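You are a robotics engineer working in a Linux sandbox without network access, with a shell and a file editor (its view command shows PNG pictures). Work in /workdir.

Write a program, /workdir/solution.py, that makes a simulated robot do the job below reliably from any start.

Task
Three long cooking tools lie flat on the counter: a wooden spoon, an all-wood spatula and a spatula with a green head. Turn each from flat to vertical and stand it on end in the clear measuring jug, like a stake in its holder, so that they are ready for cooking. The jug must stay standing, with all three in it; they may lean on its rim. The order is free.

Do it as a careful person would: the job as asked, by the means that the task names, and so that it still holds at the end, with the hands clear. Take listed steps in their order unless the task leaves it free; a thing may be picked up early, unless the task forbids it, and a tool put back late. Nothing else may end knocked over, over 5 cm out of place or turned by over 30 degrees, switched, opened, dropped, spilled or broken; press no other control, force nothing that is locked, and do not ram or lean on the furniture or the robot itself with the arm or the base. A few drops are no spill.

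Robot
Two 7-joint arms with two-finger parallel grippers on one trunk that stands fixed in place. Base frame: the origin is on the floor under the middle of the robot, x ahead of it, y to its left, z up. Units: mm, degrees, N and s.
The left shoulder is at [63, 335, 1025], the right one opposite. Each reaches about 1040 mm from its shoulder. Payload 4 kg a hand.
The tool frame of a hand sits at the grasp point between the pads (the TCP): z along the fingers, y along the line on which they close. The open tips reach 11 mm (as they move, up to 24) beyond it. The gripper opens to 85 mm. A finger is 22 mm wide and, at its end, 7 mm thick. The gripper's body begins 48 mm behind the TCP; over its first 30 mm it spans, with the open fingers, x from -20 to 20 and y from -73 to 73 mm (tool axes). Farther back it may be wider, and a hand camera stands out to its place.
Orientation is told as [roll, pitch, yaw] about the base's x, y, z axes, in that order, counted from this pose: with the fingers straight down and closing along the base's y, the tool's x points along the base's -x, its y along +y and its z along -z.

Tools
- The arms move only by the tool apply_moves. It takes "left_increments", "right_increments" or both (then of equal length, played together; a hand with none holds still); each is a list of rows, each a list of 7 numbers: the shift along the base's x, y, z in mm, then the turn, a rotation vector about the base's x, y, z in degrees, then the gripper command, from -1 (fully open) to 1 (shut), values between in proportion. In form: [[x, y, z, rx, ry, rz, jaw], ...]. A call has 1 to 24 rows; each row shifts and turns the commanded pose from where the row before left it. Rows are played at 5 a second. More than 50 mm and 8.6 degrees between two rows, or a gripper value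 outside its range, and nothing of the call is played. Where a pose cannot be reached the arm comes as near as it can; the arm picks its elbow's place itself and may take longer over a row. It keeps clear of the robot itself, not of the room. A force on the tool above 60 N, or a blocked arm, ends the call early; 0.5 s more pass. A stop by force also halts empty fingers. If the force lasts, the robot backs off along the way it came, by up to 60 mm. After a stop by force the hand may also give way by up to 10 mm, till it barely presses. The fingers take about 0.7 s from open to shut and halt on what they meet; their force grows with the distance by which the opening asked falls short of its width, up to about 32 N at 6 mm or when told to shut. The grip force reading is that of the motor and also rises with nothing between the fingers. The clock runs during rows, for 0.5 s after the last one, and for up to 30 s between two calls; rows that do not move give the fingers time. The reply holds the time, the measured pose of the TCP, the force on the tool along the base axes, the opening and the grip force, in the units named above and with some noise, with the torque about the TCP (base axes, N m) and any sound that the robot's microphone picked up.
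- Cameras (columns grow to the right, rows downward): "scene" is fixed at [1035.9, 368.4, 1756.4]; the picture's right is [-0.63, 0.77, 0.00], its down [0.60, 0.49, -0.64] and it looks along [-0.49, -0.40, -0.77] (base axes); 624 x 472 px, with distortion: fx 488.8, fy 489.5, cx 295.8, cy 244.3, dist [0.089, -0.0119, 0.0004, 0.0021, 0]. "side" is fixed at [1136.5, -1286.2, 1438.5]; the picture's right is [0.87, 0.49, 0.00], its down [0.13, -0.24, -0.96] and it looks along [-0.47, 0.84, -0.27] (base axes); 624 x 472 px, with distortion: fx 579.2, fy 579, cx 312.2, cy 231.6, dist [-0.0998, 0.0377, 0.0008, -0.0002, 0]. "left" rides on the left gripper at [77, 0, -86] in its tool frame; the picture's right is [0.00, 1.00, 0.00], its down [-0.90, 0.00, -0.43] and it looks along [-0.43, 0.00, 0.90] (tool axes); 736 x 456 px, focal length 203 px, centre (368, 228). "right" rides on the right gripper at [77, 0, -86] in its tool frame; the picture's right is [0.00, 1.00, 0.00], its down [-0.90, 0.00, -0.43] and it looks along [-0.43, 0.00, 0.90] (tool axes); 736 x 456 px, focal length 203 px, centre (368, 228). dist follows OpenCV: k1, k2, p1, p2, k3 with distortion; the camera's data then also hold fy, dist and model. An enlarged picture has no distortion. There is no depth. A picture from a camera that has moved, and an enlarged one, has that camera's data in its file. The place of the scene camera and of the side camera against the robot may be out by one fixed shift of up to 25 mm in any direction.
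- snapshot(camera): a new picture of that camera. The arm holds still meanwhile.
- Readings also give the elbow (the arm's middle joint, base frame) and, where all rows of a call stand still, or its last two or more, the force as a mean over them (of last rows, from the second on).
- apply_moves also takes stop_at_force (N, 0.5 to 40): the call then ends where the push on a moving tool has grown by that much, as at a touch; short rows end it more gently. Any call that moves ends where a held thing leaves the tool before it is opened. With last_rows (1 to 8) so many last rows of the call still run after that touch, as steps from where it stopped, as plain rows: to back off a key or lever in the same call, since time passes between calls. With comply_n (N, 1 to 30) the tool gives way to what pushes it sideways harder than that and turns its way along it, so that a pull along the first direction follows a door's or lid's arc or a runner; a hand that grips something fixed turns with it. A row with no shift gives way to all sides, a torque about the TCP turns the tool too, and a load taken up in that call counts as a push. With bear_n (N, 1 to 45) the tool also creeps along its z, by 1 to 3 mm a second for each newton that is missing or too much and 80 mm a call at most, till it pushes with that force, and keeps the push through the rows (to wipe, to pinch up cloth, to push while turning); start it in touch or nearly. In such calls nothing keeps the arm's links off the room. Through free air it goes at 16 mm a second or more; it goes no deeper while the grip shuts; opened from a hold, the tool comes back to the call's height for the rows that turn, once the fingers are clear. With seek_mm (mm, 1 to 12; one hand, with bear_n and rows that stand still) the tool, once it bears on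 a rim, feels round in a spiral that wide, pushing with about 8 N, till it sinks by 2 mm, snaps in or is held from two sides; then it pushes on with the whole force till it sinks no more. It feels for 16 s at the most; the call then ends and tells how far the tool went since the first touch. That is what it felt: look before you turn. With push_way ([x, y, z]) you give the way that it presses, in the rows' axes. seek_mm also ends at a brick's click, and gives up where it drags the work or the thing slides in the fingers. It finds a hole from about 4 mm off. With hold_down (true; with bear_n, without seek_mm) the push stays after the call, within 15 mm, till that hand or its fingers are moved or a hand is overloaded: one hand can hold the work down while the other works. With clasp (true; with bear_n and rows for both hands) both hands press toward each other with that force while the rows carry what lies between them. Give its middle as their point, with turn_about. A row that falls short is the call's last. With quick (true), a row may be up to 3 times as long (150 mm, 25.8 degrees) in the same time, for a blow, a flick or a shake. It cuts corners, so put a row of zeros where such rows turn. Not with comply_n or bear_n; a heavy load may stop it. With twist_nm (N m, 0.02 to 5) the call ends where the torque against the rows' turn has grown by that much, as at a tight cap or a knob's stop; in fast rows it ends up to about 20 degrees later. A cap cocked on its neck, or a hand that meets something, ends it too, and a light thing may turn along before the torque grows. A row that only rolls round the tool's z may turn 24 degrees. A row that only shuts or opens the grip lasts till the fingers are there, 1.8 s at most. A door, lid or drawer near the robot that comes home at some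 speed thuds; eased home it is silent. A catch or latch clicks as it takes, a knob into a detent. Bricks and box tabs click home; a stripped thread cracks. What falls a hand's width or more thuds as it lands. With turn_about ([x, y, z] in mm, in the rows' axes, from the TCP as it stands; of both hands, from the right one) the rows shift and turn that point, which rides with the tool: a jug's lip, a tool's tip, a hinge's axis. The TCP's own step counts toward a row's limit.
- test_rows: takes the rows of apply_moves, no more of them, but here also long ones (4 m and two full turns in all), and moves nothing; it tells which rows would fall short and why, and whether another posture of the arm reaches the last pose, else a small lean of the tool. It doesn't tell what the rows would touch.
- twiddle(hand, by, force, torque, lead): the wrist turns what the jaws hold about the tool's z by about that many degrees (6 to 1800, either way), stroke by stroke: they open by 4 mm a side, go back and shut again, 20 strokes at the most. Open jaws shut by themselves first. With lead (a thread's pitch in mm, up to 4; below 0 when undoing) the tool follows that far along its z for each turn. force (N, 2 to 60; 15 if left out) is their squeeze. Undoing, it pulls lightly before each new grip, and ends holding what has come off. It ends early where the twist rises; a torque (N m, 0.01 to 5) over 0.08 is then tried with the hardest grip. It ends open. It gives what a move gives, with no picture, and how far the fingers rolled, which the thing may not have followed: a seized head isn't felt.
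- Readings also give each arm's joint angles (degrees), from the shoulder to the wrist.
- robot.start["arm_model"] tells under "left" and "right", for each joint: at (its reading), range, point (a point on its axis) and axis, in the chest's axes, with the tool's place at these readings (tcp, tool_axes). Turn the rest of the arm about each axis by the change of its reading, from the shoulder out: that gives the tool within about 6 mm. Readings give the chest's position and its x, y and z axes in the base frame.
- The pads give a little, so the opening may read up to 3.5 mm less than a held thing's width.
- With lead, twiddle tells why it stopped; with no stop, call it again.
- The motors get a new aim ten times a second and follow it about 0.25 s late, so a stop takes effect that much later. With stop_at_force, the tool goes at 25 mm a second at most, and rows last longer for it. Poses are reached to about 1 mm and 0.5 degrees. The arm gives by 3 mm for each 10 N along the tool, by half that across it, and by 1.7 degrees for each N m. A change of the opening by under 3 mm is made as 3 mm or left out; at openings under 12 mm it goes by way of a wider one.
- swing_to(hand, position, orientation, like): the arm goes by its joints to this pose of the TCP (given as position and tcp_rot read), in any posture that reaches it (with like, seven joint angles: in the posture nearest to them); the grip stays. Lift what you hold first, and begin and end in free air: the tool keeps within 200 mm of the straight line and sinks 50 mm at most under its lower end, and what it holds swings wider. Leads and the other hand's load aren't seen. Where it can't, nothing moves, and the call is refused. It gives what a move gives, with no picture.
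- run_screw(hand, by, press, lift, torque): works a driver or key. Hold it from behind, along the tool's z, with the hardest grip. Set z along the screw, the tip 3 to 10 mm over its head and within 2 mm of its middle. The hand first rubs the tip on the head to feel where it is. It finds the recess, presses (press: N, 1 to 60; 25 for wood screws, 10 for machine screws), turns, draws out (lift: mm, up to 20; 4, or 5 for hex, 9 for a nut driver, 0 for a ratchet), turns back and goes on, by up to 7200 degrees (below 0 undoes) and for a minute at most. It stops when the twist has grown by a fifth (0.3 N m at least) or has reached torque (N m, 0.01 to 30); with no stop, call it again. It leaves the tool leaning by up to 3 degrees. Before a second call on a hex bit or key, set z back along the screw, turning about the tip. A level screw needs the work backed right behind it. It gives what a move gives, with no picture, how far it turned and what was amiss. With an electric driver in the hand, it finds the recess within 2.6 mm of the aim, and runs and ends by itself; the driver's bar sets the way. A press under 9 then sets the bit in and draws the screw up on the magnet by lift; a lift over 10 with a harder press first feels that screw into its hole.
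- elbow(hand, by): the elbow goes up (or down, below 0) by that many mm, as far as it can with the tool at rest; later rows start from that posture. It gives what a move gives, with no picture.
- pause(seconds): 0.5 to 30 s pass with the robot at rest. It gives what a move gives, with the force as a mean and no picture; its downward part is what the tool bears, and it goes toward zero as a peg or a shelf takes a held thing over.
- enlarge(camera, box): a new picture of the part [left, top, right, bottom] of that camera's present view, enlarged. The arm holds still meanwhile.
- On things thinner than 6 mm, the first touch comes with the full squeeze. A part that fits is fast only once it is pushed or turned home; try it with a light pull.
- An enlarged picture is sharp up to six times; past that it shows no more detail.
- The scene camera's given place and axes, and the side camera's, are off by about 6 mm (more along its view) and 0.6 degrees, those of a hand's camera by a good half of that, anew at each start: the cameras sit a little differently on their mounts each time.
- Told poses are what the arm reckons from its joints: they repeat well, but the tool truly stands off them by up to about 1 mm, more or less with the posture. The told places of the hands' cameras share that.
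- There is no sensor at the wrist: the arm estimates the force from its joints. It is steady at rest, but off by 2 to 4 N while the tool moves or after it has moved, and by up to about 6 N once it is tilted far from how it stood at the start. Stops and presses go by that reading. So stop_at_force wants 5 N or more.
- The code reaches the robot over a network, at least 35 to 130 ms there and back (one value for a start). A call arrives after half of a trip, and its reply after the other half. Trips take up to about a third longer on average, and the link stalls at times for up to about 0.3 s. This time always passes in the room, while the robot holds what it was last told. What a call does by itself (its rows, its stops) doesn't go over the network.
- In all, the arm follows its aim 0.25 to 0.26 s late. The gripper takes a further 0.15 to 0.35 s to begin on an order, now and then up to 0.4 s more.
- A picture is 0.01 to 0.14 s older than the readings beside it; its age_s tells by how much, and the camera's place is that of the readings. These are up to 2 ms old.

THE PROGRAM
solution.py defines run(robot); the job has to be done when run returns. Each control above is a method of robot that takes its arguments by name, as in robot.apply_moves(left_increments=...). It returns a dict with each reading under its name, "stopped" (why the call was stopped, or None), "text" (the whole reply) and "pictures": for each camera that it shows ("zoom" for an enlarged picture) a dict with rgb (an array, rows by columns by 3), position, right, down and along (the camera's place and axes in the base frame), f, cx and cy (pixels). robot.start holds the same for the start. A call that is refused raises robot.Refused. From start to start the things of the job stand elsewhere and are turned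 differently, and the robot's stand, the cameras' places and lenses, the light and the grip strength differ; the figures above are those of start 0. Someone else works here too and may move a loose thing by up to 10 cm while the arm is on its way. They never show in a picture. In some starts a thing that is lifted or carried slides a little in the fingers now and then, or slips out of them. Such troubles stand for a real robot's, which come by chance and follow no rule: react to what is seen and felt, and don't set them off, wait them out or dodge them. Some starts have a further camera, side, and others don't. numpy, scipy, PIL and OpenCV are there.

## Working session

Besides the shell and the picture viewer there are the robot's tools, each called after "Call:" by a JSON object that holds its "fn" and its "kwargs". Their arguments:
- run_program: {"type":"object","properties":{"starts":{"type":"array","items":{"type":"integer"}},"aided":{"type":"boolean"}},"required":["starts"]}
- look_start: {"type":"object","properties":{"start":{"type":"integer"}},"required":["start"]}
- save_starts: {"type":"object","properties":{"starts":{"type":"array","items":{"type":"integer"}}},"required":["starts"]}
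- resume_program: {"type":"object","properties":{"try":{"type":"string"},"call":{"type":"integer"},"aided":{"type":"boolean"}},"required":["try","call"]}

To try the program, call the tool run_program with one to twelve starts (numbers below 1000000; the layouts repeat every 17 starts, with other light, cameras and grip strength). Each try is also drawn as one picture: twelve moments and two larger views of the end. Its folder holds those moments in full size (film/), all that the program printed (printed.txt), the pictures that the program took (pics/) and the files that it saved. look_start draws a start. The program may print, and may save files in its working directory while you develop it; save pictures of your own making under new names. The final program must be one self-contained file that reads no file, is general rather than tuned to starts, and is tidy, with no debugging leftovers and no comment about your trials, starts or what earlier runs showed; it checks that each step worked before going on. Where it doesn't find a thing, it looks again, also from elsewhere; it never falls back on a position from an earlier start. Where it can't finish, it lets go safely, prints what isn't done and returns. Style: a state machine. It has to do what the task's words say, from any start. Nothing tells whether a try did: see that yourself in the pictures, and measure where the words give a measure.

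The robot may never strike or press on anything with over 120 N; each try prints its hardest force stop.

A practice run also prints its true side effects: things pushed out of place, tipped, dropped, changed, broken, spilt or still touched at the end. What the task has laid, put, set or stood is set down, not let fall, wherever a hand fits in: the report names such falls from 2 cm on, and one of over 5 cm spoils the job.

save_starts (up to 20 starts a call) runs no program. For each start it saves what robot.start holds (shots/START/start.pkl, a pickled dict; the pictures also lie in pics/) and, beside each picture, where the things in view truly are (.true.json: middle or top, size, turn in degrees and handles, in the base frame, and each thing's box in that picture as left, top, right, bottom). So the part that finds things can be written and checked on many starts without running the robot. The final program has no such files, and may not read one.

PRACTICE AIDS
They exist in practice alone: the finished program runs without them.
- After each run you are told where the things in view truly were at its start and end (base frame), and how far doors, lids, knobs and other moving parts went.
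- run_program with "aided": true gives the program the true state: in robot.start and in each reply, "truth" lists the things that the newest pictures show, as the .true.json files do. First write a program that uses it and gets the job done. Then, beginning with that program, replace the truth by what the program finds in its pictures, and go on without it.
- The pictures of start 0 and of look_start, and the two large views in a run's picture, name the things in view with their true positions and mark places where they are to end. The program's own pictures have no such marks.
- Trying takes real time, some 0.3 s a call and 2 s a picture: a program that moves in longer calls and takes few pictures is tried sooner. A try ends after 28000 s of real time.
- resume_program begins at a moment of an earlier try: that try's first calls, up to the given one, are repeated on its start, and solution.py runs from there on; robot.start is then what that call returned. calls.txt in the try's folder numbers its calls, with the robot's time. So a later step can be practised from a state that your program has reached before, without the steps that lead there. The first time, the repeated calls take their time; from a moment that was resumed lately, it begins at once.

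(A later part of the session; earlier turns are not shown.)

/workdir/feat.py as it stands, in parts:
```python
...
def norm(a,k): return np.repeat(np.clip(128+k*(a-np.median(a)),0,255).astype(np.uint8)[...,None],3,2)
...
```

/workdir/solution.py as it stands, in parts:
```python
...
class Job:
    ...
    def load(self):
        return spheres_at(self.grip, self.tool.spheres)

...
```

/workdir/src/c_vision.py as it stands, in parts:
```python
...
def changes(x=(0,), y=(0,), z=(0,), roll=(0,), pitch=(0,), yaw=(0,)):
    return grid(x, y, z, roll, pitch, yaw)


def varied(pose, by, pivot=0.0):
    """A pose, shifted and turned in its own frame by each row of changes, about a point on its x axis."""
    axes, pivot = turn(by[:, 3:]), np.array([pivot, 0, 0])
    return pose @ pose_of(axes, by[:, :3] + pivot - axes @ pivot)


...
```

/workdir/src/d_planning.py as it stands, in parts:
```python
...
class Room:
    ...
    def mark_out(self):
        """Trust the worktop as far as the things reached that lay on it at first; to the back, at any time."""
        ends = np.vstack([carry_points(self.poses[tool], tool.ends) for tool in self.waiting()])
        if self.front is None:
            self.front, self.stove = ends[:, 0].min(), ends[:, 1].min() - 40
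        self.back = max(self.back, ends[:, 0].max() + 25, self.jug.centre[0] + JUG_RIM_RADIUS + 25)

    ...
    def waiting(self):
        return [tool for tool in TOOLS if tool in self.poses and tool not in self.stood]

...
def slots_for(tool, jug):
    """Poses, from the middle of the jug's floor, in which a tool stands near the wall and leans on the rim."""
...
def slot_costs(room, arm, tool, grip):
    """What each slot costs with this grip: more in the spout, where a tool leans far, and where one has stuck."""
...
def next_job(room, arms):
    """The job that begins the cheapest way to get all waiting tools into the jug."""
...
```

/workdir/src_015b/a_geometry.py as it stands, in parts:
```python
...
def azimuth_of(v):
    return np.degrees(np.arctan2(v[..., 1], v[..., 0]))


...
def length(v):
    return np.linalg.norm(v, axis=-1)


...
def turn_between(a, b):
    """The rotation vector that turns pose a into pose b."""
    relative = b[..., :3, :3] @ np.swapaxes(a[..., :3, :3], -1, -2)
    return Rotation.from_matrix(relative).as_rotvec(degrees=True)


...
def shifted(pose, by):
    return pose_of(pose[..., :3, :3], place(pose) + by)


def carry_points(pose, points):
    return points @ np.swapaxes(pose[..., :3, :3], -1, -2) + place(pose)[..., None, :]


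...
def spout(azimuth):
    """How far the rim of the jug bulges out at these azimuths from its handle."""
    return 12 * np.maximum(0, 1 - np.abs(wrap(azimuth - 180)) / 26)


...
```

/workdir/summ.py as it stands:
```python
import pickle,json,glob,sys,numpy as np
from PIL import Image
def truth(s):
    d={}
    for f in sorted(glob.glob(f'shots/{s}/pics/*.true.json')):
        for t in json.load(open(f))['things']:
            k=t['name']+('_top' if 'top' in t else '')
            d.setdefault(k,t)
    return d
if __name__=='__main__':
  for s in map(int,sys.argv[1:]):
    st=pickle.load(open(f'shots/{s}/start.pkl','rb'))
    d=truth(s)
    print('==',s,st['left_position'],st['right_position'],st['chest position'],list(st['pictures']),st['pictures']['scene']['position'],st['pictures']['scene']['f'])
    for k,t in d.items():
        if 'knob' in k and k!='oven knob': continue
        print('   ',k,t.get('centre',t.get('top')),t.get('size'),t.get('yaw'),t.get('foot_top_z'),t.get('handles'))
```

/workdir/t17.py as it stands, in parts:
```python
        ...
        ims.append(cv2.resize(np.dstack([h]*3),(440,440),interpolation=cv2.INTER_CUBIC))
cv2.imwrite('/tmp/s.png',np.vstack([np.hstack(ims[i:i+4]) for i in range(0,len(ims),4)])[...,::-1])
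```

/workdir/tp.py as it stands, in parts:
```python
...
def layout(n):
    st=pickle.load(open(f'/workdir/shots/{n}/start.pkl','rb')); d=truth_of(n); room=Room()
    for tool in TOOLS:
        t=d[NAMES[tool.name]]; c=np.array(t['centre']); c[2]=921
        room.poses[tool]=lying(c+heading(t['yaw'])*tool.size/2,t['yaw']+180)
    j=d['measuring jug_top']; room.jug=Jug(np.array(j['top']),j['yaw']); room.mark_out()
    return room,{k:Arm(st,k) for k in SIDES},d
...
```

Call:
{"fn": "run_program", "kwargs": {"starts": [20402,34003,51005,68009,85010,102011,119012,136016,153013,170015,187002,204009]}}

```text
start 20402: the program ran to its end; ended at 243 s after 136 calls; force stops 0; side effects: none; picture: runs/018_start20402/film.png
truly, at the start (base frame, mm): wooden spoon middle [710.0, -200.0, 923.0], turned 0.0 degrees; measuring jug top [820.0, 160.0, 919.0], turned 0.0 degrees; wooden spatula middle [690.0, -116.0, 921.0], turned 176.0 degrees; silicone spatula middle [663.0, 127.0, 921.0], turned 76.0 degrees; oven knob middle [455.0, -615.0, 837.0], turned to 0.0 degrees (shut 0.0, open 270.0); front left burner knob middle [455.0, -465.0, 837.0], turned to 0.0 degrees (shut 0.0, open 180.0); burner grate middle [616.0, -518.0, 931.0], turned -9.0 degrees; rear left burner knob middle [455.0, -385.0, 837.0], turned to 0.0 degrees (shut 0.0, open 180.0)
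truly, at the end (base frame, mm): wooden spoon middle [832.0, 110.0, 1066.0], turned 104.0 degrees; measuring jug top [820.0, 160.0, 919.0], turned 0.0 degrees; wooden spatula middle [865.0, 184.0, 1064.0], turned -149.0 degrees; silicone spatula middle [771.0, 177.0, 1049.0], turned -15.0 degrees
truly, parts that move: oven knob turns from 0 (shut) to 270 (open) degrees: 0 at the start, 0 to 0 on the way, 0 at the end; front left burner knob turns from 0 (shut) to 180 (open) degrees: 0 at the start, 0 to 0 on the way, 0 at the end; rear left burner knob turns from 0 (shut) to 180 (open) degrees: 0 at the start, 0 to 0 on the way, 0 at the end; utensil drawer slides from 0 (shut) to 360 (open) mm: 0 at the start, 0 to 0 on the way, 0 at the end
All three tools stand in the jug.

start 34003: the program ran to its end; ended at 340 s after 177 calls; force stops 0; side effects: none; picture: runs/018_start34003/film.png
truly, at the start (base frame, mm): wooden spoon middle [660.0, -161.0, 923.0], turned 0.0 degrees; measuring jug top [640.0, 281.0, 919.0], turned 99.0 degrees; wooden spatula middle [580.0, -44.0, 921.0], turned 167.0 degrees; silicone spatula middle [604.0, 74.0, 921.0], turned 8.0 degrees; oven knob middle [405.0, -565.0, 837.0], turned to 0.0 degrees (shut 0.0, open 270.0); burner grate middle [566.0, -468.0, 931.0], turned -9.0 degrees; front left burner knob middle [405.0, -415.0, 837.0], turned to 0.0 degrees (shut 0.0, open 180.0); measuring jug middle [638.0, 295.0, 987.0], turned 99.0 degrees; front right burner knob middle [405.0, -765.0, 837.0], turned to 0.0 degrees (shut 0.0, open 180.0); rear left burner knob middle [405.0, -335.0, 837.0], turned to 0.0 degrees (shut 0.0, open 180.0); burner grate middle [566.0, -792.0, 931.0], turned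 -14.0 degrees
truly, at the end (base frame, mm): wooden spoon middle [680.0, 252.0, 1065.0], turned 148.0 degrees; measuring jug top [637.0, 278.0, 919.0], turned 96.0 degrees; wooden spatula middle [653.0, 327.0, 1065.0], turned -108.0 degrees; silicone spatula middle [594.0, 253.0, 1051.0], turned 30.0 degrees; measuring jug middle [635.0, 293.0, 987.0], turned 96.0 degrees; oil pourer middle [897.0, -66.0, 1189.0], turned 12.0 degrees; oil pourer middle [908.0, -138.0, 1189.0], turned 12.0 degrees
truly, parts that move: oven knob turns from 0 (shut) to 270 (open) degrees: 0 at the start, 0 to 0 on the way, 0 at the end; front left burner knob turns from 0 (shut) to 180 (open) degrees: 0 at the start, 0 to 0 on the way, 0 at the end; front right burner knob turns from 0 (shut) to 180 (open) degrees: 0 at the start, 0 to 0 on the way, 0 at the end; rear left burner knob turns from 0 (shut) to 180 (open) degrees: 0 at the start, 0 to 0 on the way, 0 at the end; utensil drawer slides from 0 (shut) to 360 (open) mm: 0 at the start, 0 to 0 on the way, 0 at the end
Setback in grasp: the wooden spatula is not where it was
Setback in carry: the tool slipped out of the fingers
All three tools stand in the jug.

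start 51005: the program ran to its end; ended at 258 s after 141 calls; force stops 0; side effects: none; picture: runs/018_start51005/film.png
truly, at the start (base frame, mm): wooden spoon middle [692.0, -170.0, 923.0], turned 0.0 degrees; measuring jug top [640.0, 233.0, 919.0], turned 30.0 degrees; wooden spatula middle [692.0, -60.0, 921.0], turned 0.0 degrees; silicone spatula middle [709.0, 27.0, 921.0], turned 4.0 degrees; measuring jug middle [653.0, 240.0, 987.0], turned 30.0 degrees; rear left burner knob middle [505.0, -385.0, 837.0], turned to 0.0 degrees (shut 0.0, open 180.0); front left burner knob middle [505.0, -465.0, 837.0], turned to 0.0 degrees (shut 0.0, open 180.0)
truly, at the end (base frame, mm): wooden spoon middle [612.0, 277.0, 1065.0], turned -57.0 degrees; measuring jug top [640.0, 233.0, 919.0], turned 30.0 degrees; wooden spatula middle [612.0, 188.0, 1065.0], turned 61.0 degrees; silicone spatula middle [688.0, 247.0, 1050.0], turned -165.0 degrees; measuring jug middle [653.0, 240.0, 987.0], turned 30.0 degrees
truly, parts that move: rear left burner knob turns from 0 (shut) to 180 (open) degrees: 0 at the start, 0 to 0 on the way, 0 at the end; front left burner knob turns from 0 (shut) to 180 (open) degrees: 0 at the start, 0 to 0 on the way, 0 at the end; utensil drawer slides from 0 (shut) to 360 (open) mm: 0 at the start, 0 to 0 on the way, 0 at the end
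All three tools stand in the jug.

start 68009: the program ran to its end; ended at 365 s after 187 calls; force stops 0; side effects: none; picture: runs/018_start68009/film.png
truly, at the start (base frame, mm): wooden spoon middle [753.0, -120.0, 923.0], turned 0.0 degrees; measuring jug top [741.0, 289.0, 919.0], turned 51.0 degrees; wooden spatula middle [714.0, -27.0, 921.0], turned 175.0 degrees; silicone spatula middle [753.0, 100.0, 921.0], turned 0.0 degrees; rear left burner knob middle [455.0, -335.0, 837.0], turned to 0.0 degrees (shut 0.0, open 180.0); front left burner knob middle [455.0, -415.0, 837.0], turned to 0.0 degrees (shut 0.0, open 180.0)
truly, at the end (base frame, mm): wooden spoon middle [750.0, 236.0, 1065.0], turned 100.0 degrees; measuring jug top [739.0, 286.0, 919.0], turned 51.0 degrees; wooden spatula middle [689.0, 302.0, 1066.0], turned -16.0 degrees; silicone spatula middle [782.0, 311.0, 1050.0], turned -151.0 degrees; measuring jug middle [748.0, 298.0, 987.0], turned 51.0 degrees
truly, parts that move: rear left burner knob turns from 0 (shut) to 180 (open) degrees: 0 at the start, 0 to 0 on the way, 0 at the end; front left burner knob turns from 0 (shut) to 180 (open) degrees: 0 at the start, 0 to 0 on the way, 0 at the end; utensil drawer slides from 0 (shut) to 360 (open) mm: 0 at the start, 0 to 0 on the way, 0 at the end
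Setback in grasp: the green spatula is not where it was
All three tools stand in the jug.

start 85010: the program ran to its end; ended at 256 s after 139 calls; force stops 0; side effects: none; picture: runs/018_start85010/film.png
truly, at the start (base frame, mm): wooden spoon middle [701.0, -174.0, 923.0], turned -12.0 degrees; measuring jug top [744.0, 156.0, 919.0], turned -179.0 degrees; wooden spatula middle [717.0, -60.0, 921.0], turned 0.0 degrees; silicone spatula middle [717.0, 50.0, 921.0], turned 0.0 degrees; rear left burner knob middle [505.0, -385.0, 837.0], turned to 0.0 degrees (shut 0.0, open 180.0); measuring jug middle [729.0, 156.0, 987.0], turned -179.0 degrees
truly, at the end (base frame, mm): wooden spoon middle [718.0, 200.0, 1064.0], turned -57.0 degrees; measuring jug top [744.0, 156.0, 919.0], turned -179.0 degrees; wooden spatula middle [709.0, 118.0, 1065.0], turned 48.0 degrees; silicone spatula middle [789.0, 180.0, 1050.0], turned -150.0 degrees; measuring jug middle [729.0, 156.0, 987.0], turned -179.0 degrees
truly, parts that move: rear left burner knob turns from 0 (shut) to 180 (open) degrees: 0 at the start, 0 to 0 on the way, 0 at the end; utensil drawer slides from 0 (shut) to 360 (open) mm: 0 at the start, 0 to 0 on the way, 0 at the end; front left burner knob turns from 0 (shut) to 180 (open) degrees: 0 at the start, 0 to 0 on the way, 0 at the end
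All three tools stand in the jug.

start 102011: the program ran to its end; ended at 231 s after 130 calls; force stops 0; side effects: none; picture: runs/018_start102011/film.png
truly, at the start (base frame, mm): wooden spoon middle [760.0, -205.0, 923.0], turned 0.0 degrees; measuring jug top [870.0, 155.0, 919.0], turned 0.0 degrees; wooden spatula middle [760.0, -95.0, 921.0], turned 0.0 degrees; silicone spatula middle [690.0, 120.0, 921.0], turned -83.0 degrees; oven knob middle [505.0, -615.0, 837.0], turned to 0.0 degrees (shut 0.0, open 270.0); front left burner knob middle [505.0, -465.0, 837.0], turned to 0.0 degrees (shut 0.0, open 180.0); rear left burner knob middle [505.0, -385.0, 837.0], turned to 0.0 degrees (shut 0.0, open 180.0); burner grate middle [666.0, -518.0, 931.0], turned -9.0 degrees; front right burner knob middle [505.0, -815.0, 837.0], turned to 0.0 degrees (shut 0.0, open 180.0)
truly, at the end (base frame, mm): wooden spoon middle [815.0, 158.0, 1050.0], turned -5.0 degrees; measuring jug top [870.0, 155.0, 919.0], turned 0.0 degrees; wooden spatula middle [834.0, 118.0, 1064.0], turned 46.0 degrees; silicone spatula middle [920.0, 152.0, 1050.0], turned -179.0 degrees
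truly, parts that move: oven knob turns from 0 (shut) to 270 (open) degrees: 0 at the start, 0 to 0 on the way, 0 at the end; front left burner knob turns from 0 (shut) to 180 (open) degrees: 0 at the start, 0 to 0 on the way, 0 at the end; rear left burner knob turns from 0 (shut) to 180 (open) degrees: 0 at the start, 0 to 0 on the way, 0 at the end; front right burner knob turns from 0 (shut) to 180 (open) degrees: 0 at the start, 0 to 0 on the way, 0 at the end; utensil drawer slides from 0 (shut) to 360 (open) mm: 0 at the start, 0 to 0 on the way, 0 at the end
All three tools stand in the jug.

start 119012: the program ran to its end; ended at 263 s after 144 calls; force stops 0; side effects: none; picture: runs/018_start119012/film.png
truly, at the start (base frame, mm): wooden spoon middle [672.0, -149.0, 923.0], turned -176.0 degrees; measuring jug top [607.0, 198.0, 919.0], turned 113.0 degrees; wooden spatula middle [633.0, -60.0, 921.0], turned 0.0 degrees; silicone spatula middle [633.0, 50.0, 921.0], turned 0.0 degrees; oven knob middle [455.0, -615.0, 837.0], turned to 0.0 degrees (shut 0.0, open 270.0); measuring jug middle [601.0, 211.0, 987.0], turned 113.0 degrees; front left burner knob middle [455.0, -465.0, 837.0], turned to 0.0 degrees (shut 0.0, open 180.0); burner grate middle [616.0, -518.0, 931.0], turned -9.0 degrees; rear left burner knob middle [455.0, -385.0, 837.0], turned to 0.0 degrees (shut 0.0, open 180.0); front right burner knob middle [455.0, -815.0, 837.0], turned to 0.0 degrees (shut 0.0, open 180.0)
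truly, at the end (base frame, mm): wooden spoon middle [593.0, 250.0, 1065.0], turned -76.0 degrees; measuring jug top [606.0, 200.0, 919.0], turned 112.0 degrees; wooden spatula middle [569.0, 163.0, 1063.0], turned 50.0 degrees; silicone spatula middle [656.0, 202.0, 1050.0], turned 179.0 degrees; measuring jug middle [601.0, 213.0, 987.0], turned 112.0 degrees; oil pourer middle [870.0, -75.0, 1189.0], turned 12.0 degrees; oil pourer middle [881.0, -147.0, 1189.0], turned 12.0 degrees
truly, parts that move: oven knob turns from 0 (shut) to 270 (open) degrees: 0 at the start, 0 to 0 on the way, 0 at the end; front left burner knob turns from 0 (shut) to 180 (open) degrees: 0 at the start, 0 to 0 on the way, 0 at the end; rear left burner knob turns from 0 (shut) to 180 (open) degrees: 0 at the start, 0 to 0 on the way, 0 at the end; front right burner knob turns from 0 (shut) to 180 (open) degrees: 0 at the start, 0 to 0 on the way, 0 at the end; utensil drawer slides from 0 (shut) to 360 (open) mm: 0 at the start, 0 to 0 on the way, 0 at the end
All three tools stand in the jug.

start 136016: the program ran to its end; ended at 290 s after 154 calls; force stops 0; side effects: none; picture: runs/018_start136016/film.png
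truly, at the start (base frame, mm): wooden spoon middle [703.0, -228.0, 923.0], turned 9.0 degrees; measuring jug top [769.0, 98.0, 919.0], turned 107.0 degrees; wooden spatula middle [652.0, -106.0, 921.0], turned -176.0 degrees; silicone spatula middle [576.0, 114.0, 921.0], turned -69.0 degrees
truly, at the end (base frame, mm): wooden spoon middle [756.0, 148.0, 1064.0], turned -71.0 degrees; measuring jug top [769.0, 98.0, 919.0], turned 107.0 degrees; wooden spatula middle [726.0, 70.0, 1065.0], turned 30.0 degrees; silicone spatula middle [819.0, 90.0, 1050.0], turned 165.0 degrees; measuring jug middle [765.0, 112.0, 987.0], turned 107.0 degrees; oil pourer middle [905.0, -125.0, 1189.0], turned 12.0 degrees
truly, parts that move: utensil drawer slides from 0 (shut) to 360 (open) mm: 0 at the start, 0 to 0 on the way, 0 at the end; rear left burner knob turns from 0 (shut) to 180 (open) degrees: 0 at the start, 0 to 0 on the way, 0 at the end; front left burner knob turns from 0 (shut) to 180 (open) degrees: 0 at the start, 0 to 0 on the way, 0 at the end
Setback in carry: the tool slipped out of the fingers
All three tools stand in the jug.

start 153013: the program ran to its end; ended at 367 s after 183 calls; force stops 0; side effects: none; picture: runs/018_start153013/film.png
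truly, at the start (base frame, mm): wooden spoon middle [789.0, -208.0, 923.0], turned -3.0 degrees; measuring jug top [795.0, 196.0, 919.0], turned 177.0 degrees; wooden spatula middle [760.0, -91.0, 921.0], turned 0.0 degrees; silicone spatula middle [738.0, 34.0, 921.0], turned 176.0 degrees; measuring jug middle [780.0, 197.0, 987.0], turned 177.0 degrees; rear left burner knob middle [505.0, -385.0, 837.0], turned to 0.0 degrees (shut 0.0, open 180.0)
truly, at the end (base frame, mm): wooden spoon middle [756.0, 238.0, 1064.0], turned -44.0 degrees; measuring jug top [791.0, 200.0, 919.0], turned 178.0 degrees; wooden spatula middle [744.0, 182.0, 1061.0], turned 35.0 degrees; silicone spatula middle [778.0, 153.0, 1049.0], turned 76.0 degrees; measuring jug middle [777.0, 200.0, 987.0], turned 178.0 degrees
truly, parts that move: rear left burner knob turns from 0 (shut) to 180 (open) degrees: 0 at the start, 0 to 0 on the way, 0 at the end; utensil drawer slides from 0 (shut) to 360 (open) mm: 0 at the start, 0 to 0 on the way, 0 at the end; front left burner knob turns from 0 (shut) to 180 (open) degrees: 0 at the start, 0 to 0 on the way, 0 at the end
Setback in grasp: the wooden spatula is not where it was
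All three tools stand in the jug.

start 170015: the program ran to its end; ended at 480 s after 243 calls; force stops 0; side effects: none; picture: runs/018_start170015/film.png
truly, at the start (base frame, mm): wooden spoon middle [644.0, -260.0, 923.0], turned -173.0 degrees; measuring jug top [721.0, 149.0, 919.0], turned -4.0 degrees; wooden spatula middle [673.0, -136.0, 921.0], turned -179.0 degrees; silicone spatula middle [642.0, 1.0, 921.0], turned -161.0 degrees; rear left burner knob middle [455.0, -435.0, 837.0], turned to 0.0 degrees (shut 0.0, open 180.0); measuring jug middle [736.0, 148.0, 987.0], turned -4.0 degrees; front left burner knob middle [455.0, -515.0, 837.0], turned to 0.0 degrees (shut 0.0, open 180.0)
truly, at the end (base frame, mm): wooden spoon middle [684.0, 186.0, 1064.0], turned -42.0 degrees; measuring jug top [720.0, 149.0, 919.0], turned -4.0 degrees; wooden spatula middle [707.0, 100.0, 1065.0], turned 75.0 degrees; silicone spatula middle [763.0, 173.0, 1050.0], turned -150.0 degrees; measuring jug middle [735.0, 148.0, 987.0], turned -4.0 degrees; oil pourer middle [891.0, -125.0, 1189.0], turned 12.0 degrees; oil pourer middle [902.0, -197.0, 1189.0], turned 12.0 degrees
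truly, parts that move: rear left burner knob turns from 0 (shut) to 180 (open) degrees: 0 at the start, 0 to 0 on the way, 0 at the end; front left burner knob turns from 0 (shut) to 180 (open) degrees: 0 at the start, 0 to 0 on the way, 0 at the end; utensil drawer slides from 0 (shut) to 360 (open) mm: 0 at the start, 0 to 0 on the way, 0 at the end; oven knob turns from 0 (shut) to 270 (open) degrees: 0 at the start, 0 to 0 on the way, 0 at the end
Setback in carry: the tool slipped out of the fingers
Setback in carry: the tool slipped out of the fingers
All three tools stand in the jug.

start 187002: the program ran to its end; ended at 414 s after 214 calls; force stops 0; side effects: none; picture: runs/018_start187002/film.png
truly, at the start (base frame, mm): wooden spoon middle [710.0, -200.0, 923.0], turned 0.0 degrees; measuring jug top [820.0, 160.0, 919.0], turned 0.0 degrees; wooden spatula middle [690.0, -116.0, 921.0], turned 176.0 degrees; silicone spatula middle [663.0, 127.0, 921.0], turned 76.0 degrees; rear left burner knob middle [455.0, -385.0, 837.0], turned to 0.0 degrees (shut 0.0, open 180.0)
truly, at the end (base frame, mm): wooden spoon middle [833.0, 110.0, 1065.0], turned 102.0 degrees; measuring jug top [820.0, 159.0, 919.0], turned 0.0 degrees; wooden spatula middle [775.0, 186.0, 1066.0], turned -30.0 degrees; silicone spatula middle [868.0, 177.0, 1050.0], turned -161.0 degrees
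truly, parts that move: rear left burner knob turns from 0 (shut) to 180 (open) degrees: 0 at the start, 0 to 0 on the way, 0 at the end; utensil drawer slides from 0 (shut) to 360 (open) mm: 0 at the start, 0 to 0 on the way, 0 at the end; front left burner knob turns from 0 (shut) to 180 (open) degrees: 0 at the start, 0 to 0 on the way, 0 at the end
Setback in grasp: the wooden spatula is not where it was
Setback in carry: the tool slipped out of the fingers
All three tools stand in the jug.

start 204009: the program ran to its end; ended at 381 s after 191 calls; force stops 0; side effects: none; picture: runs/018_start204009/film.png
truly, at the start (base frame, mm): wooden spoon middle [753.0, -120.0, 923.0], turned 0.0 degrees; measuring jug top [741.0, 289.0, 919.0], turned 51.0 degrees; wooden spatula middle [714.0, -27.0, 921.0], turned 175.0 degrees; silicone spatula middle [753.0, 100.0, 921.0], turned 0.0 degrees; measuring jug middle [750.0, 300.0, 987.0], turned 51.0 degrees; rear left burner knob middle [455.0, -335.0, 837.0], turned to 0.0 degrees (shut 0.0, open 180.0); front left burner knob middle [455.0, -415.0, 837.0], turned to 0.0 degrees (shut 0.0, open 180.0)
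truly, at the end (base frame, mm): wooden spoon middle [754.0, 240.0, 1064.0], turned 102.0 degrees; measuring jug top [741.0, 289.0, 919.0], turned 51.0 degrees; wooden spatula middle [692.0, 306.0, 1065.0], turned -13.0 degrees; silicone spatula middle [782.0, 317.0, 1050.0], turned -149.0 degrees; measuring jug middle [750.0, 300.0, 987.0], turned 51.0 degrees
truly, parts that move: rear left burner knob turns from 0 (shut) to 180 (open) degrees: 0 at the start, 0 to 0 on the way, 0 at the end; front left burner knob turns from 0 (shut) to 180 (open) degrees: 0 at the start, 0 to 0 on the way, 0 at the end; utensil drawer slides from 0 (shut) to 360 (open) mm: 0 at the start, 0 to 0 on the way, 0 at the end
Setback in grasp: the green spatula is not where it was
All three tools stand in the jug.
```

```bash
cd /workdir; cat > ends.py <<'E'
import glob,sys,cv2,numpy as np,re
ims=[]
for d in sorted(glob.glob(f'/workdir/runs/{sys.argv[1]}_start*'),key=lambda f:int(re.search(r'start(\d+)',f)[1])):
    im=cv2.resize(cv2.imread(sorted(glob.glob(d+'/film/*.png'))[-1]),(480,363),interpolation=cv2.INTER_AREA)
    cv2.putText(im,d.split('_')[-1],(5,20),0,.7,(0,255,255),2); ims.append(im)
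while len(ims)%4: ims.append(ims[0]*0)
cv2.imwrite(f'/tmp/ends{sys.argv[1]}.png',np.vstack([np.hstack(ims[i:i+4]) for i in range(0,len(ims),4)]))
E
python ends.py 017
```

```text
(no output)
```

View /tmp/ends017.png

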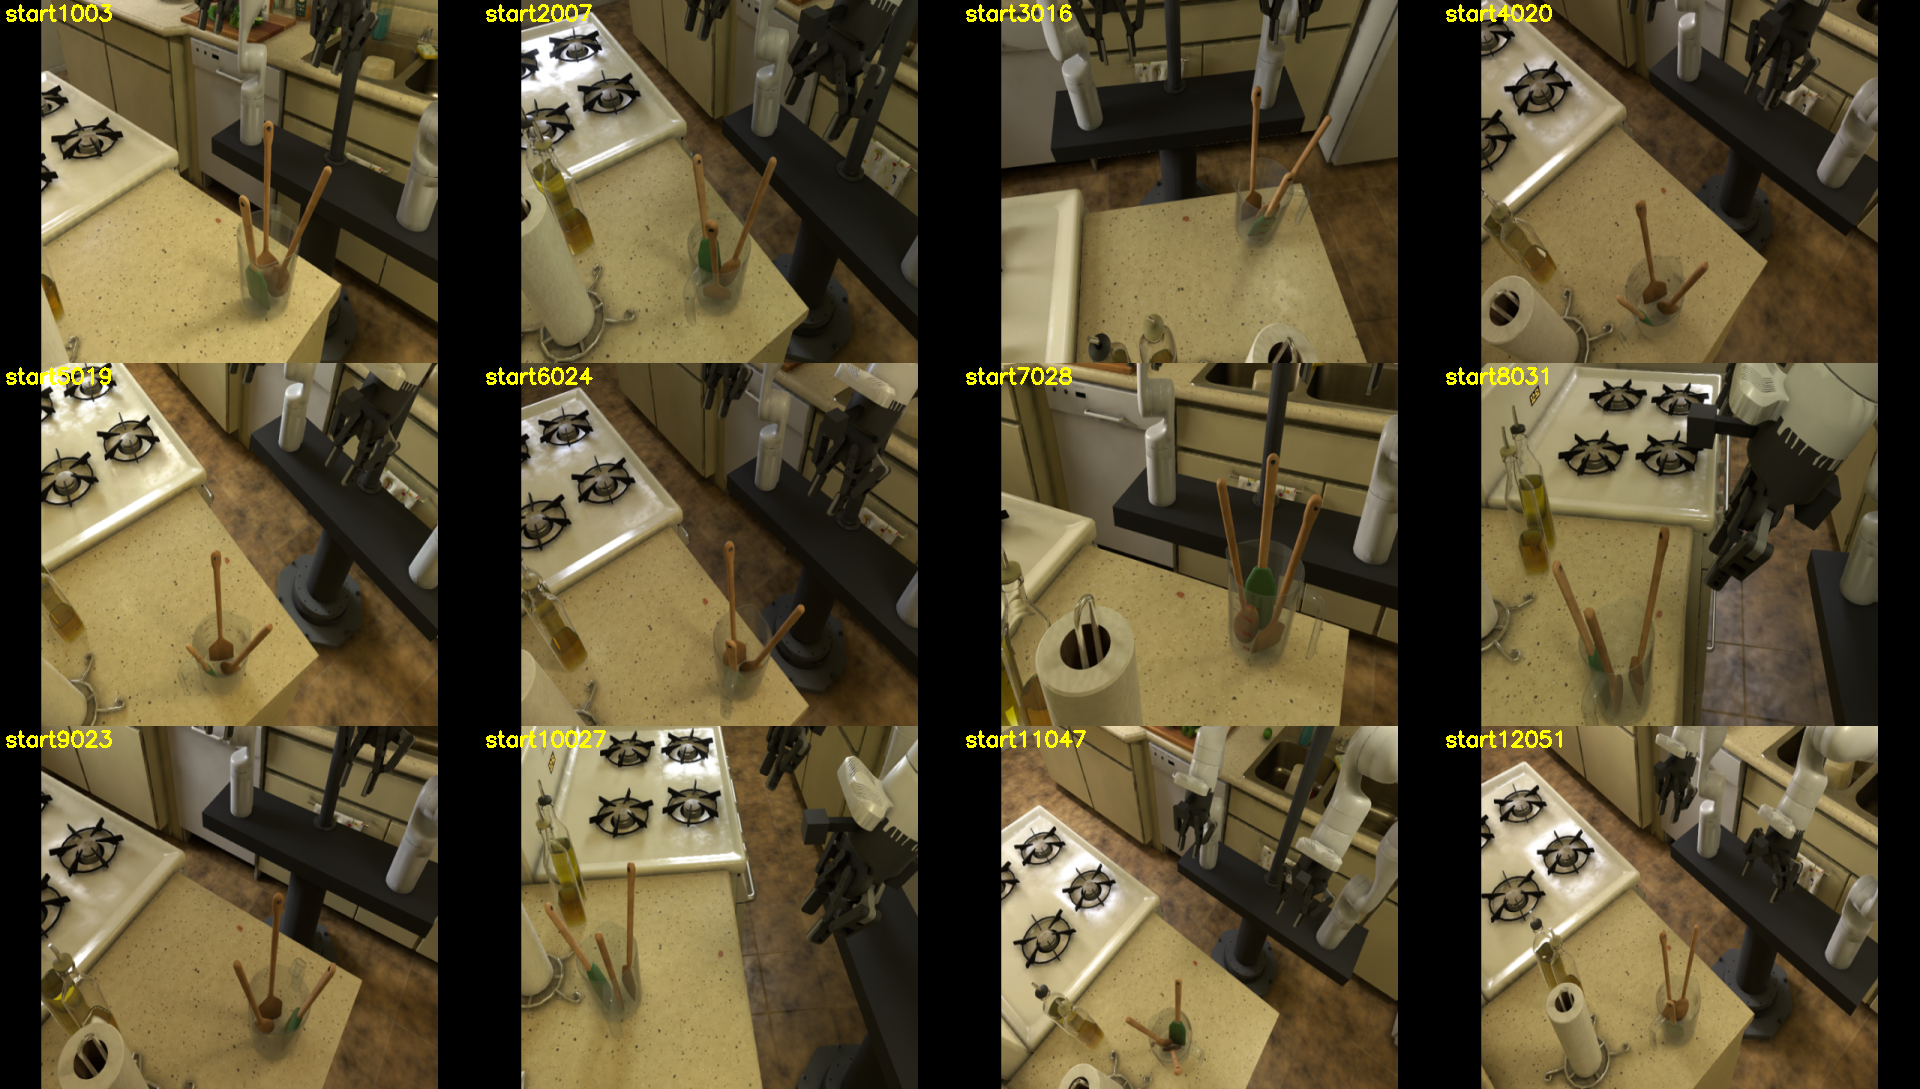

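```bash
cd /workdir; python ends.py 018; cat runs/018_start102011/calls.txt | tail -40 | cut -c1-200; ls runs/018_start102011/pics
```

```text
91 168.1 s apply_moves
92 168.9 s apply_moves
93 169.0 s enlarge
94 170.3 s apply_moves
95 172.1 s apply_moves
96 175.5 s swing_to
97 177.9 s swing_to
98 180.6 s swing_to
99 180.7 s enlarge
100 180.9 s enlarge
101 184.1 s swing_to
102 186.3 s swing_to
103 187.8 s swing_to
104 187.9 s enlarge
105 188.1 s enlarge
106 189.1 s apply_moves
107 192.4 s apply_moves
108 192.5 s enlarge
109 192.7 s enlarge
110 193.7 s apply_moves
111 197.3 s apply_moves
112 200.7 s apply_moves
113 202.0 s apply_moves
114 203.6 s apply_moves
115 203.7 s enlarge
116 204.0 s enlarge
117 204.1 s enlarge
118 209.2 s swing_to
119 211.3 s swing_to
120 213.6 s swing_to
121 215.7 s swing_to
122 217.9 s swing_to
123 220.1 s swing_to
124 222.3 s swing_to
125 224.4 s swing_to
126 226.6 s swing_to
127 228.8 s swing_to
128 231.0 s swing_to
129 231.1 s enlarge
130 231.2 s enlarge
000_left.json
000_left.png
000_right.json
000_right.png
000_scene.json
000_scene.png
000_side.json
000_side.png
010_zoom.json
010_zoom.png
011_zoom.json
011_zoom.png
020_zoom.json
020_zoom.png
026_zoom.json
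026_zoom.png
033_zoom.json
033_zoom.png
034_zoom.json
034_zoom.png
039_zoom.json
039_zoom.png
040_zoom.json
040_zoom.png
044_zoom.json
044_zoom.png
045_zoom.json
045_zoom.png
052_zoom.json
052_zoom.png
053_zoom.json
053_zoom.png
054_zoom.json
054_zoom.png
066_zoom.json
066_zoom.png
072_zoom.json
072_zoom.png
080_zoom.json
080_zoom.png
081_zoom.json
081_zoom.png
085_zoom.json
085_zoom.png
086_zoom.json
086_zoom.png
090_zoom.json
090_zoom.png
091_zoom.json
091_zoom.png
098_zoom.json
098_zoom.png
099_zoom.json
099_zoom.png
100_zoom.json
100_zoom.png
109_zoom.json
109_zoom.png
115_zoom.json
115_zoom.png
122_zoom.json
122_zoom.png
123_zoom.json
123_zoom.png
128_zoom.json
128_zoom.png
129_zoom.json
129_zoom.png
132_zoom.json
132_zoom.png
133_zoom.json
133_zoom.png
140_zoom.json
140_zoom.png
141_zoom.json
141_zoom.png
142_zoom.json
142_zoom.png
156_zoom.json
156_zoom.png
157_zoom.json
157_zoom.png
```

View /tmp/ends018.png

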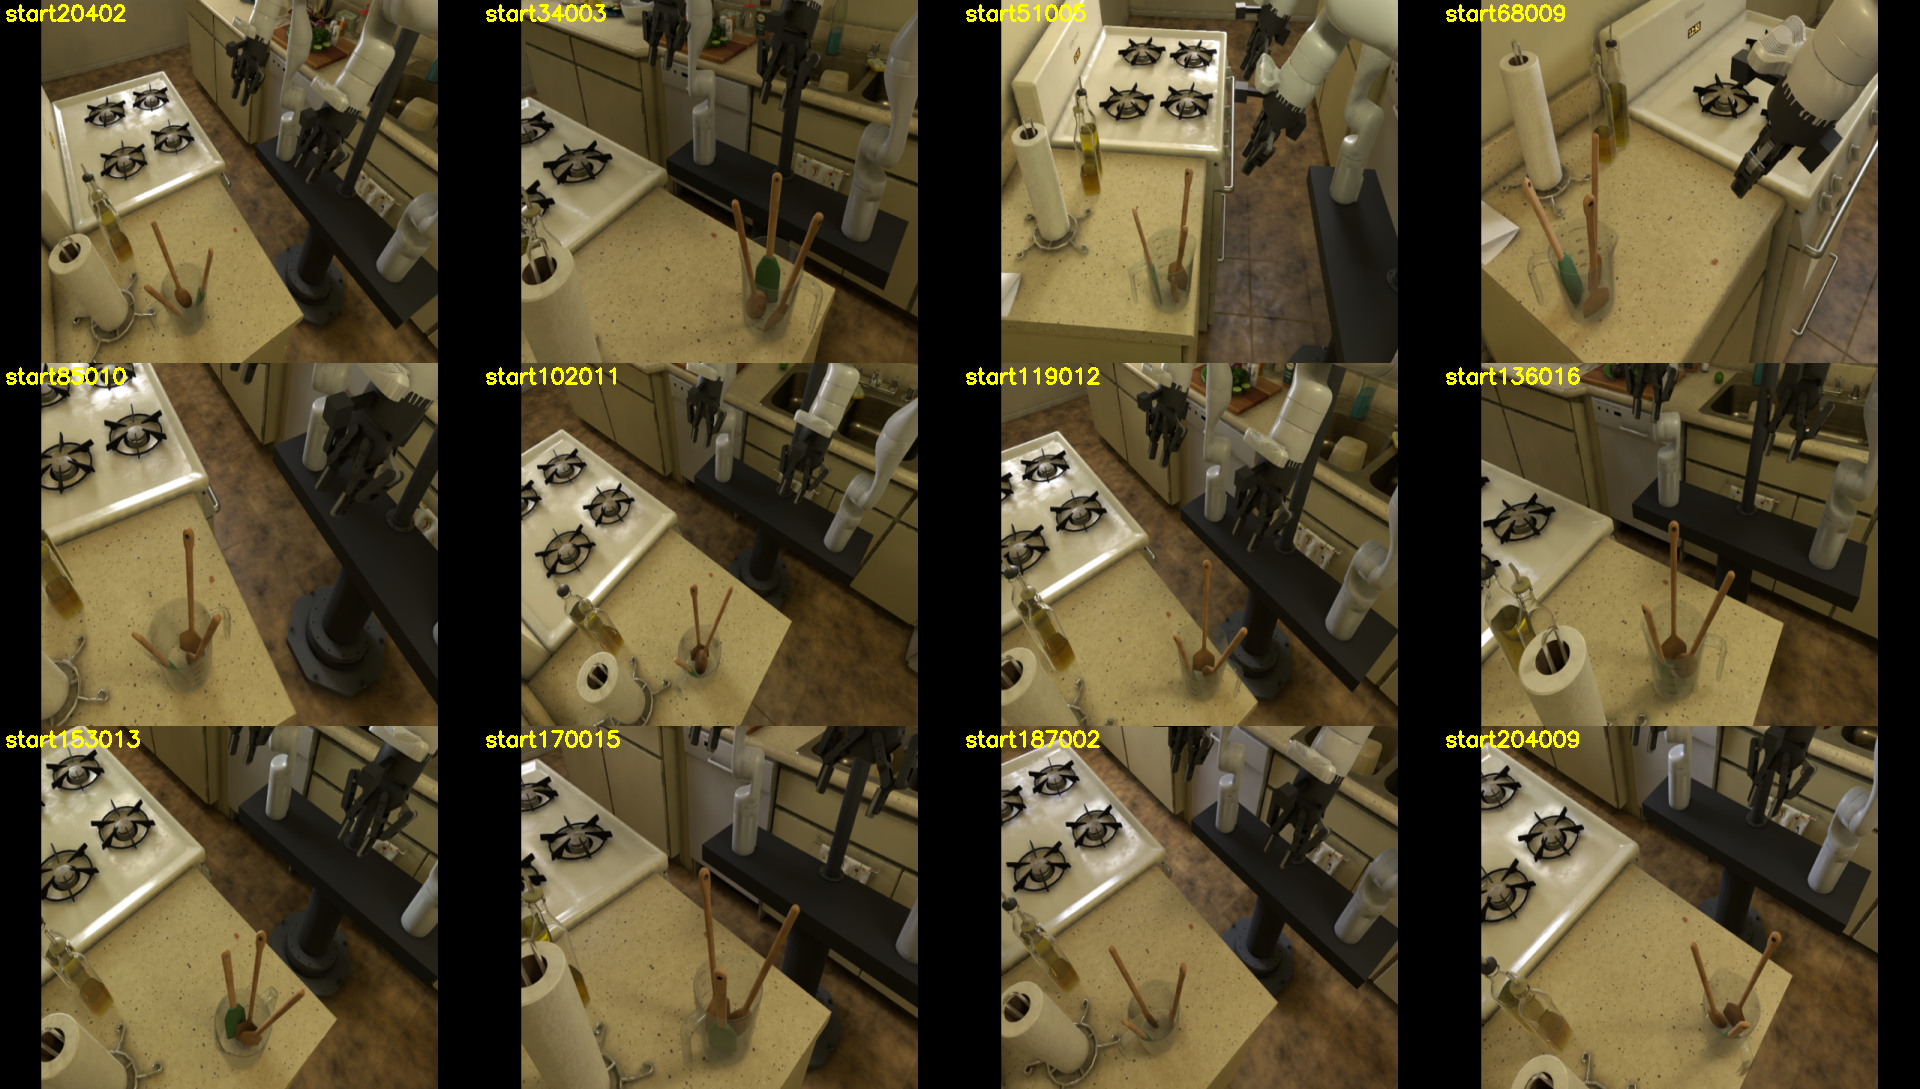

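```bash
cd /workdir/runs/018_start102011/pics; python - <<'E'
import cv2,numpy as np
ims=[]
for n in (128,132,133,140,141,142):
    im=cv2.imread(f'{n:03d}_zoom.png'); s=min(600/im.shape[1],450/im.shape[0]); im=cv2.resize(im,None,fx=s,fy=s,interpolation=cv2.INTER_AREA)
    o=np.zeros((450,600,3),np.uint8); o[:im.shape[0],:im.shape[1]]=im; cv2.putText(o,str(n),(5,20),0,.7,(0,255,255),2); ims.append(o)
cv2.imwrite('/tmp/s.png',np.vstack([np.hstack(ims[:3]),np.hstack(ims[3:])]))
E
```

```text
(no output)
```

View /tmp/s.png

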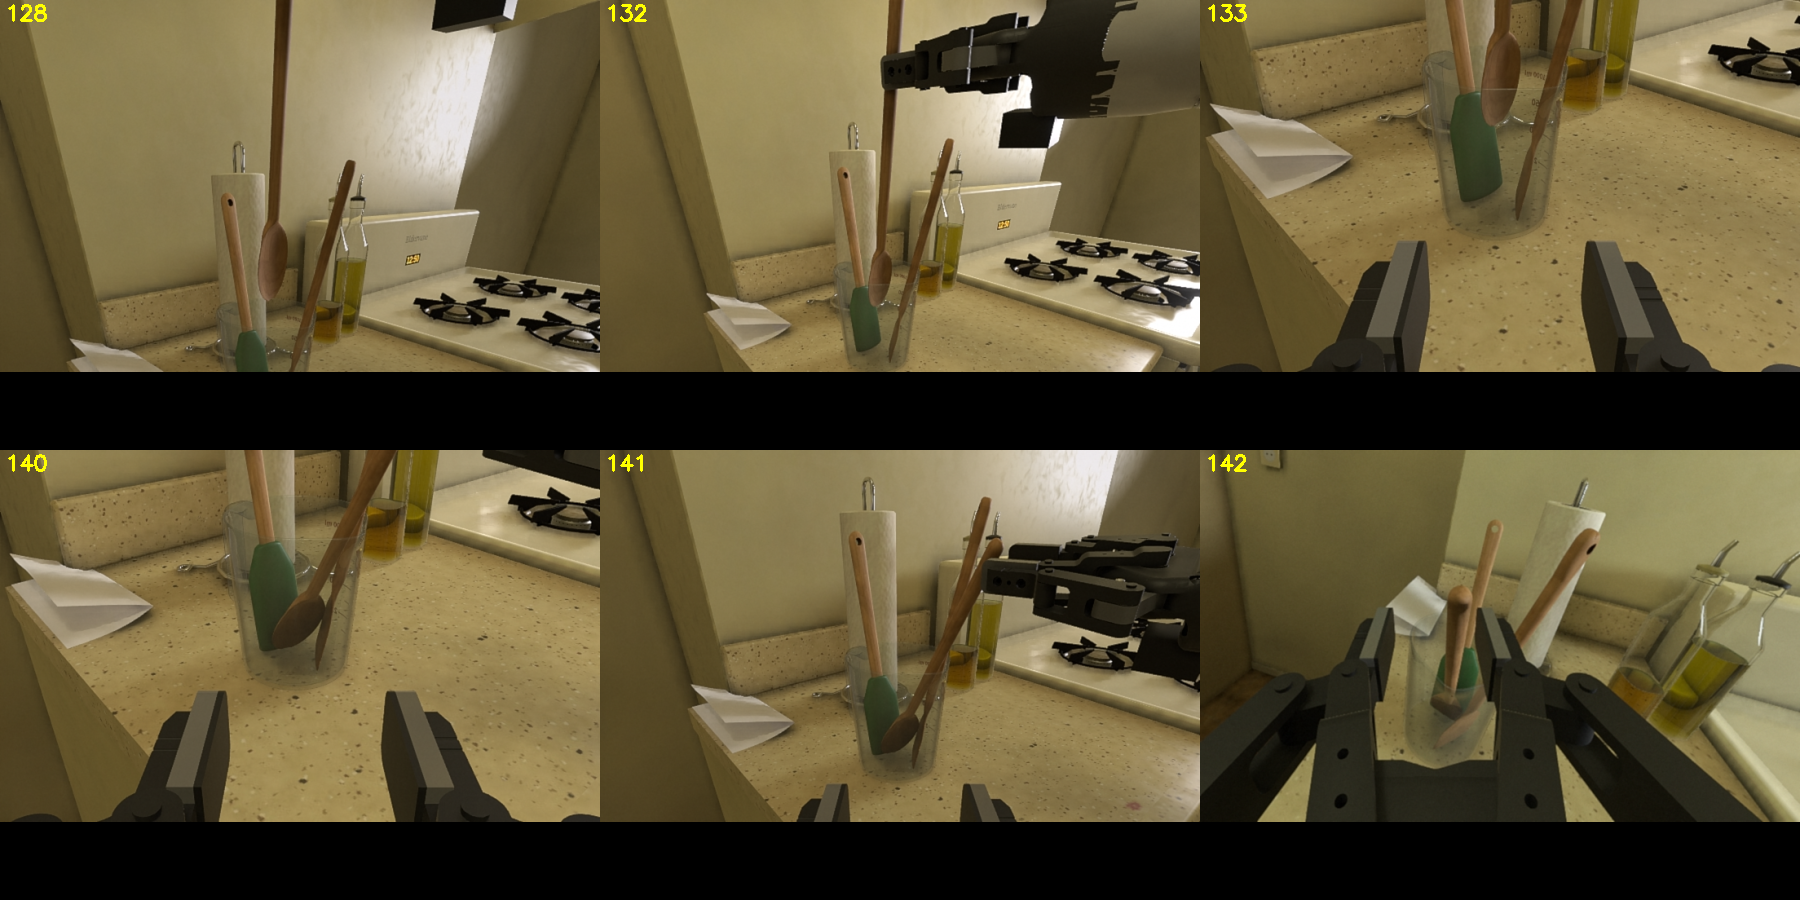

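```bash
cd /workdir; cat > t22.py <<'E'
from tp import *
for n in (11,8,2,13,15):
    room,arms,d=layout(n)
    while room.waiting():
        room.mark_out(); job=next_job(room,arms)
        if job.into_jug:
            for dp in (-15,-8,0,8,15,25):
                pads=-job.grip[0,3]/job.grip[0,0]
                grip=varied(job.grip,changes(pitch=(dp,)),pads)[0]
                slots=slots_for(job.tool,room.jug)
                apart=length(carry_points(slots,job.tool.ends)-carry_points(job.goal,job.tool.ends))[:,1]
                c=slot_costs(room,arms[job.side],job.tool,grip)+apart/25+length(turn_between(slots,job.goal))/30
                az=azimuth_of(slots[:,:3,0]); sp=spout(az-room.jug.handle)
                b=c.argmin(); o=np.where(sp<1,c,np.inf).argmin()
                if sp[b]>1: print(n,job.tool.name,'plan',round(azimuth_of(job.goal[:3,0])),'swivel',dp,'best',round(az[b]),round(c[b],1),'spout',round(sp[b]),'| other',round(az[o]),round(c[o],1))
            room.poses[job.tool]=shifted(job.goal,room.jug.centre); room.stood.append(job.tool)
        else: room.poses[job.tool]=job.goal; room.turned.append(job.tool)
E
python t22.py
```

```text
11 wooden spoon plan 120 swivel 15 best 165 10.1 spout 5 | other -135 27.3
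11 wooden spoon plan 120 swivel 25 best 180 14.1 spout 12 | other -135 27.3
```

```bash
cd /workdir; md5sum solution.py runs/017_start1003/solution.py runs/018_start204009/solution.py; grep -c slipped runs/01[78]*/printed.txt | grep -v ":0"; grep -l "not where" runs/01[78]*/printed.txt | wc -l; python - <<'E'
import glob,json,cv2,numpy as np
rows=[]
for d in ('017_start5019','018_start34003','018_start136016','018_start170015','018_start187002'):
    ims=[]
    for f in sorted(glob.glob(f'runs/{d}/pics/*_zoom.json')):
        p=json.load(open(f))['position']
        if np.linalg.norm(np.subtract(p,(500,-150,1370)))<25:
            im=cv2.resize(cv2.imread(f[:-4]+'png'),(330,225),interpolation=cv2.INTER_AREA); cv2.putText(im,d[9:]+' #'+f.split('/')[-1][:3],(5,18),0,.55,(0,255,255),1); ims.append(im)
    rows.append(np.hstack((ims+[ims[0]*0]*6)[:6]))
cv2.imwrite('/tmp/s.png',np.vstack(rows))
E
```

```text
5e47fd8b28831a347980cb6aa574db9a  solution.py
5e47fd8b28831a347980cb6aa574db9a  runs/017_start1003/solution.py
5e47fd8b28831a347980cb6aa574db9a  runs/018_start204009/solution.py
runs/017_start5019/printed.txt:1
runs/018_start136016/printed.txt:1
runs/018_start170015/printed.txt:2
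runs/018_start187002/printed.txt:1
runs/018_start34003/printed.txt:1
7
```

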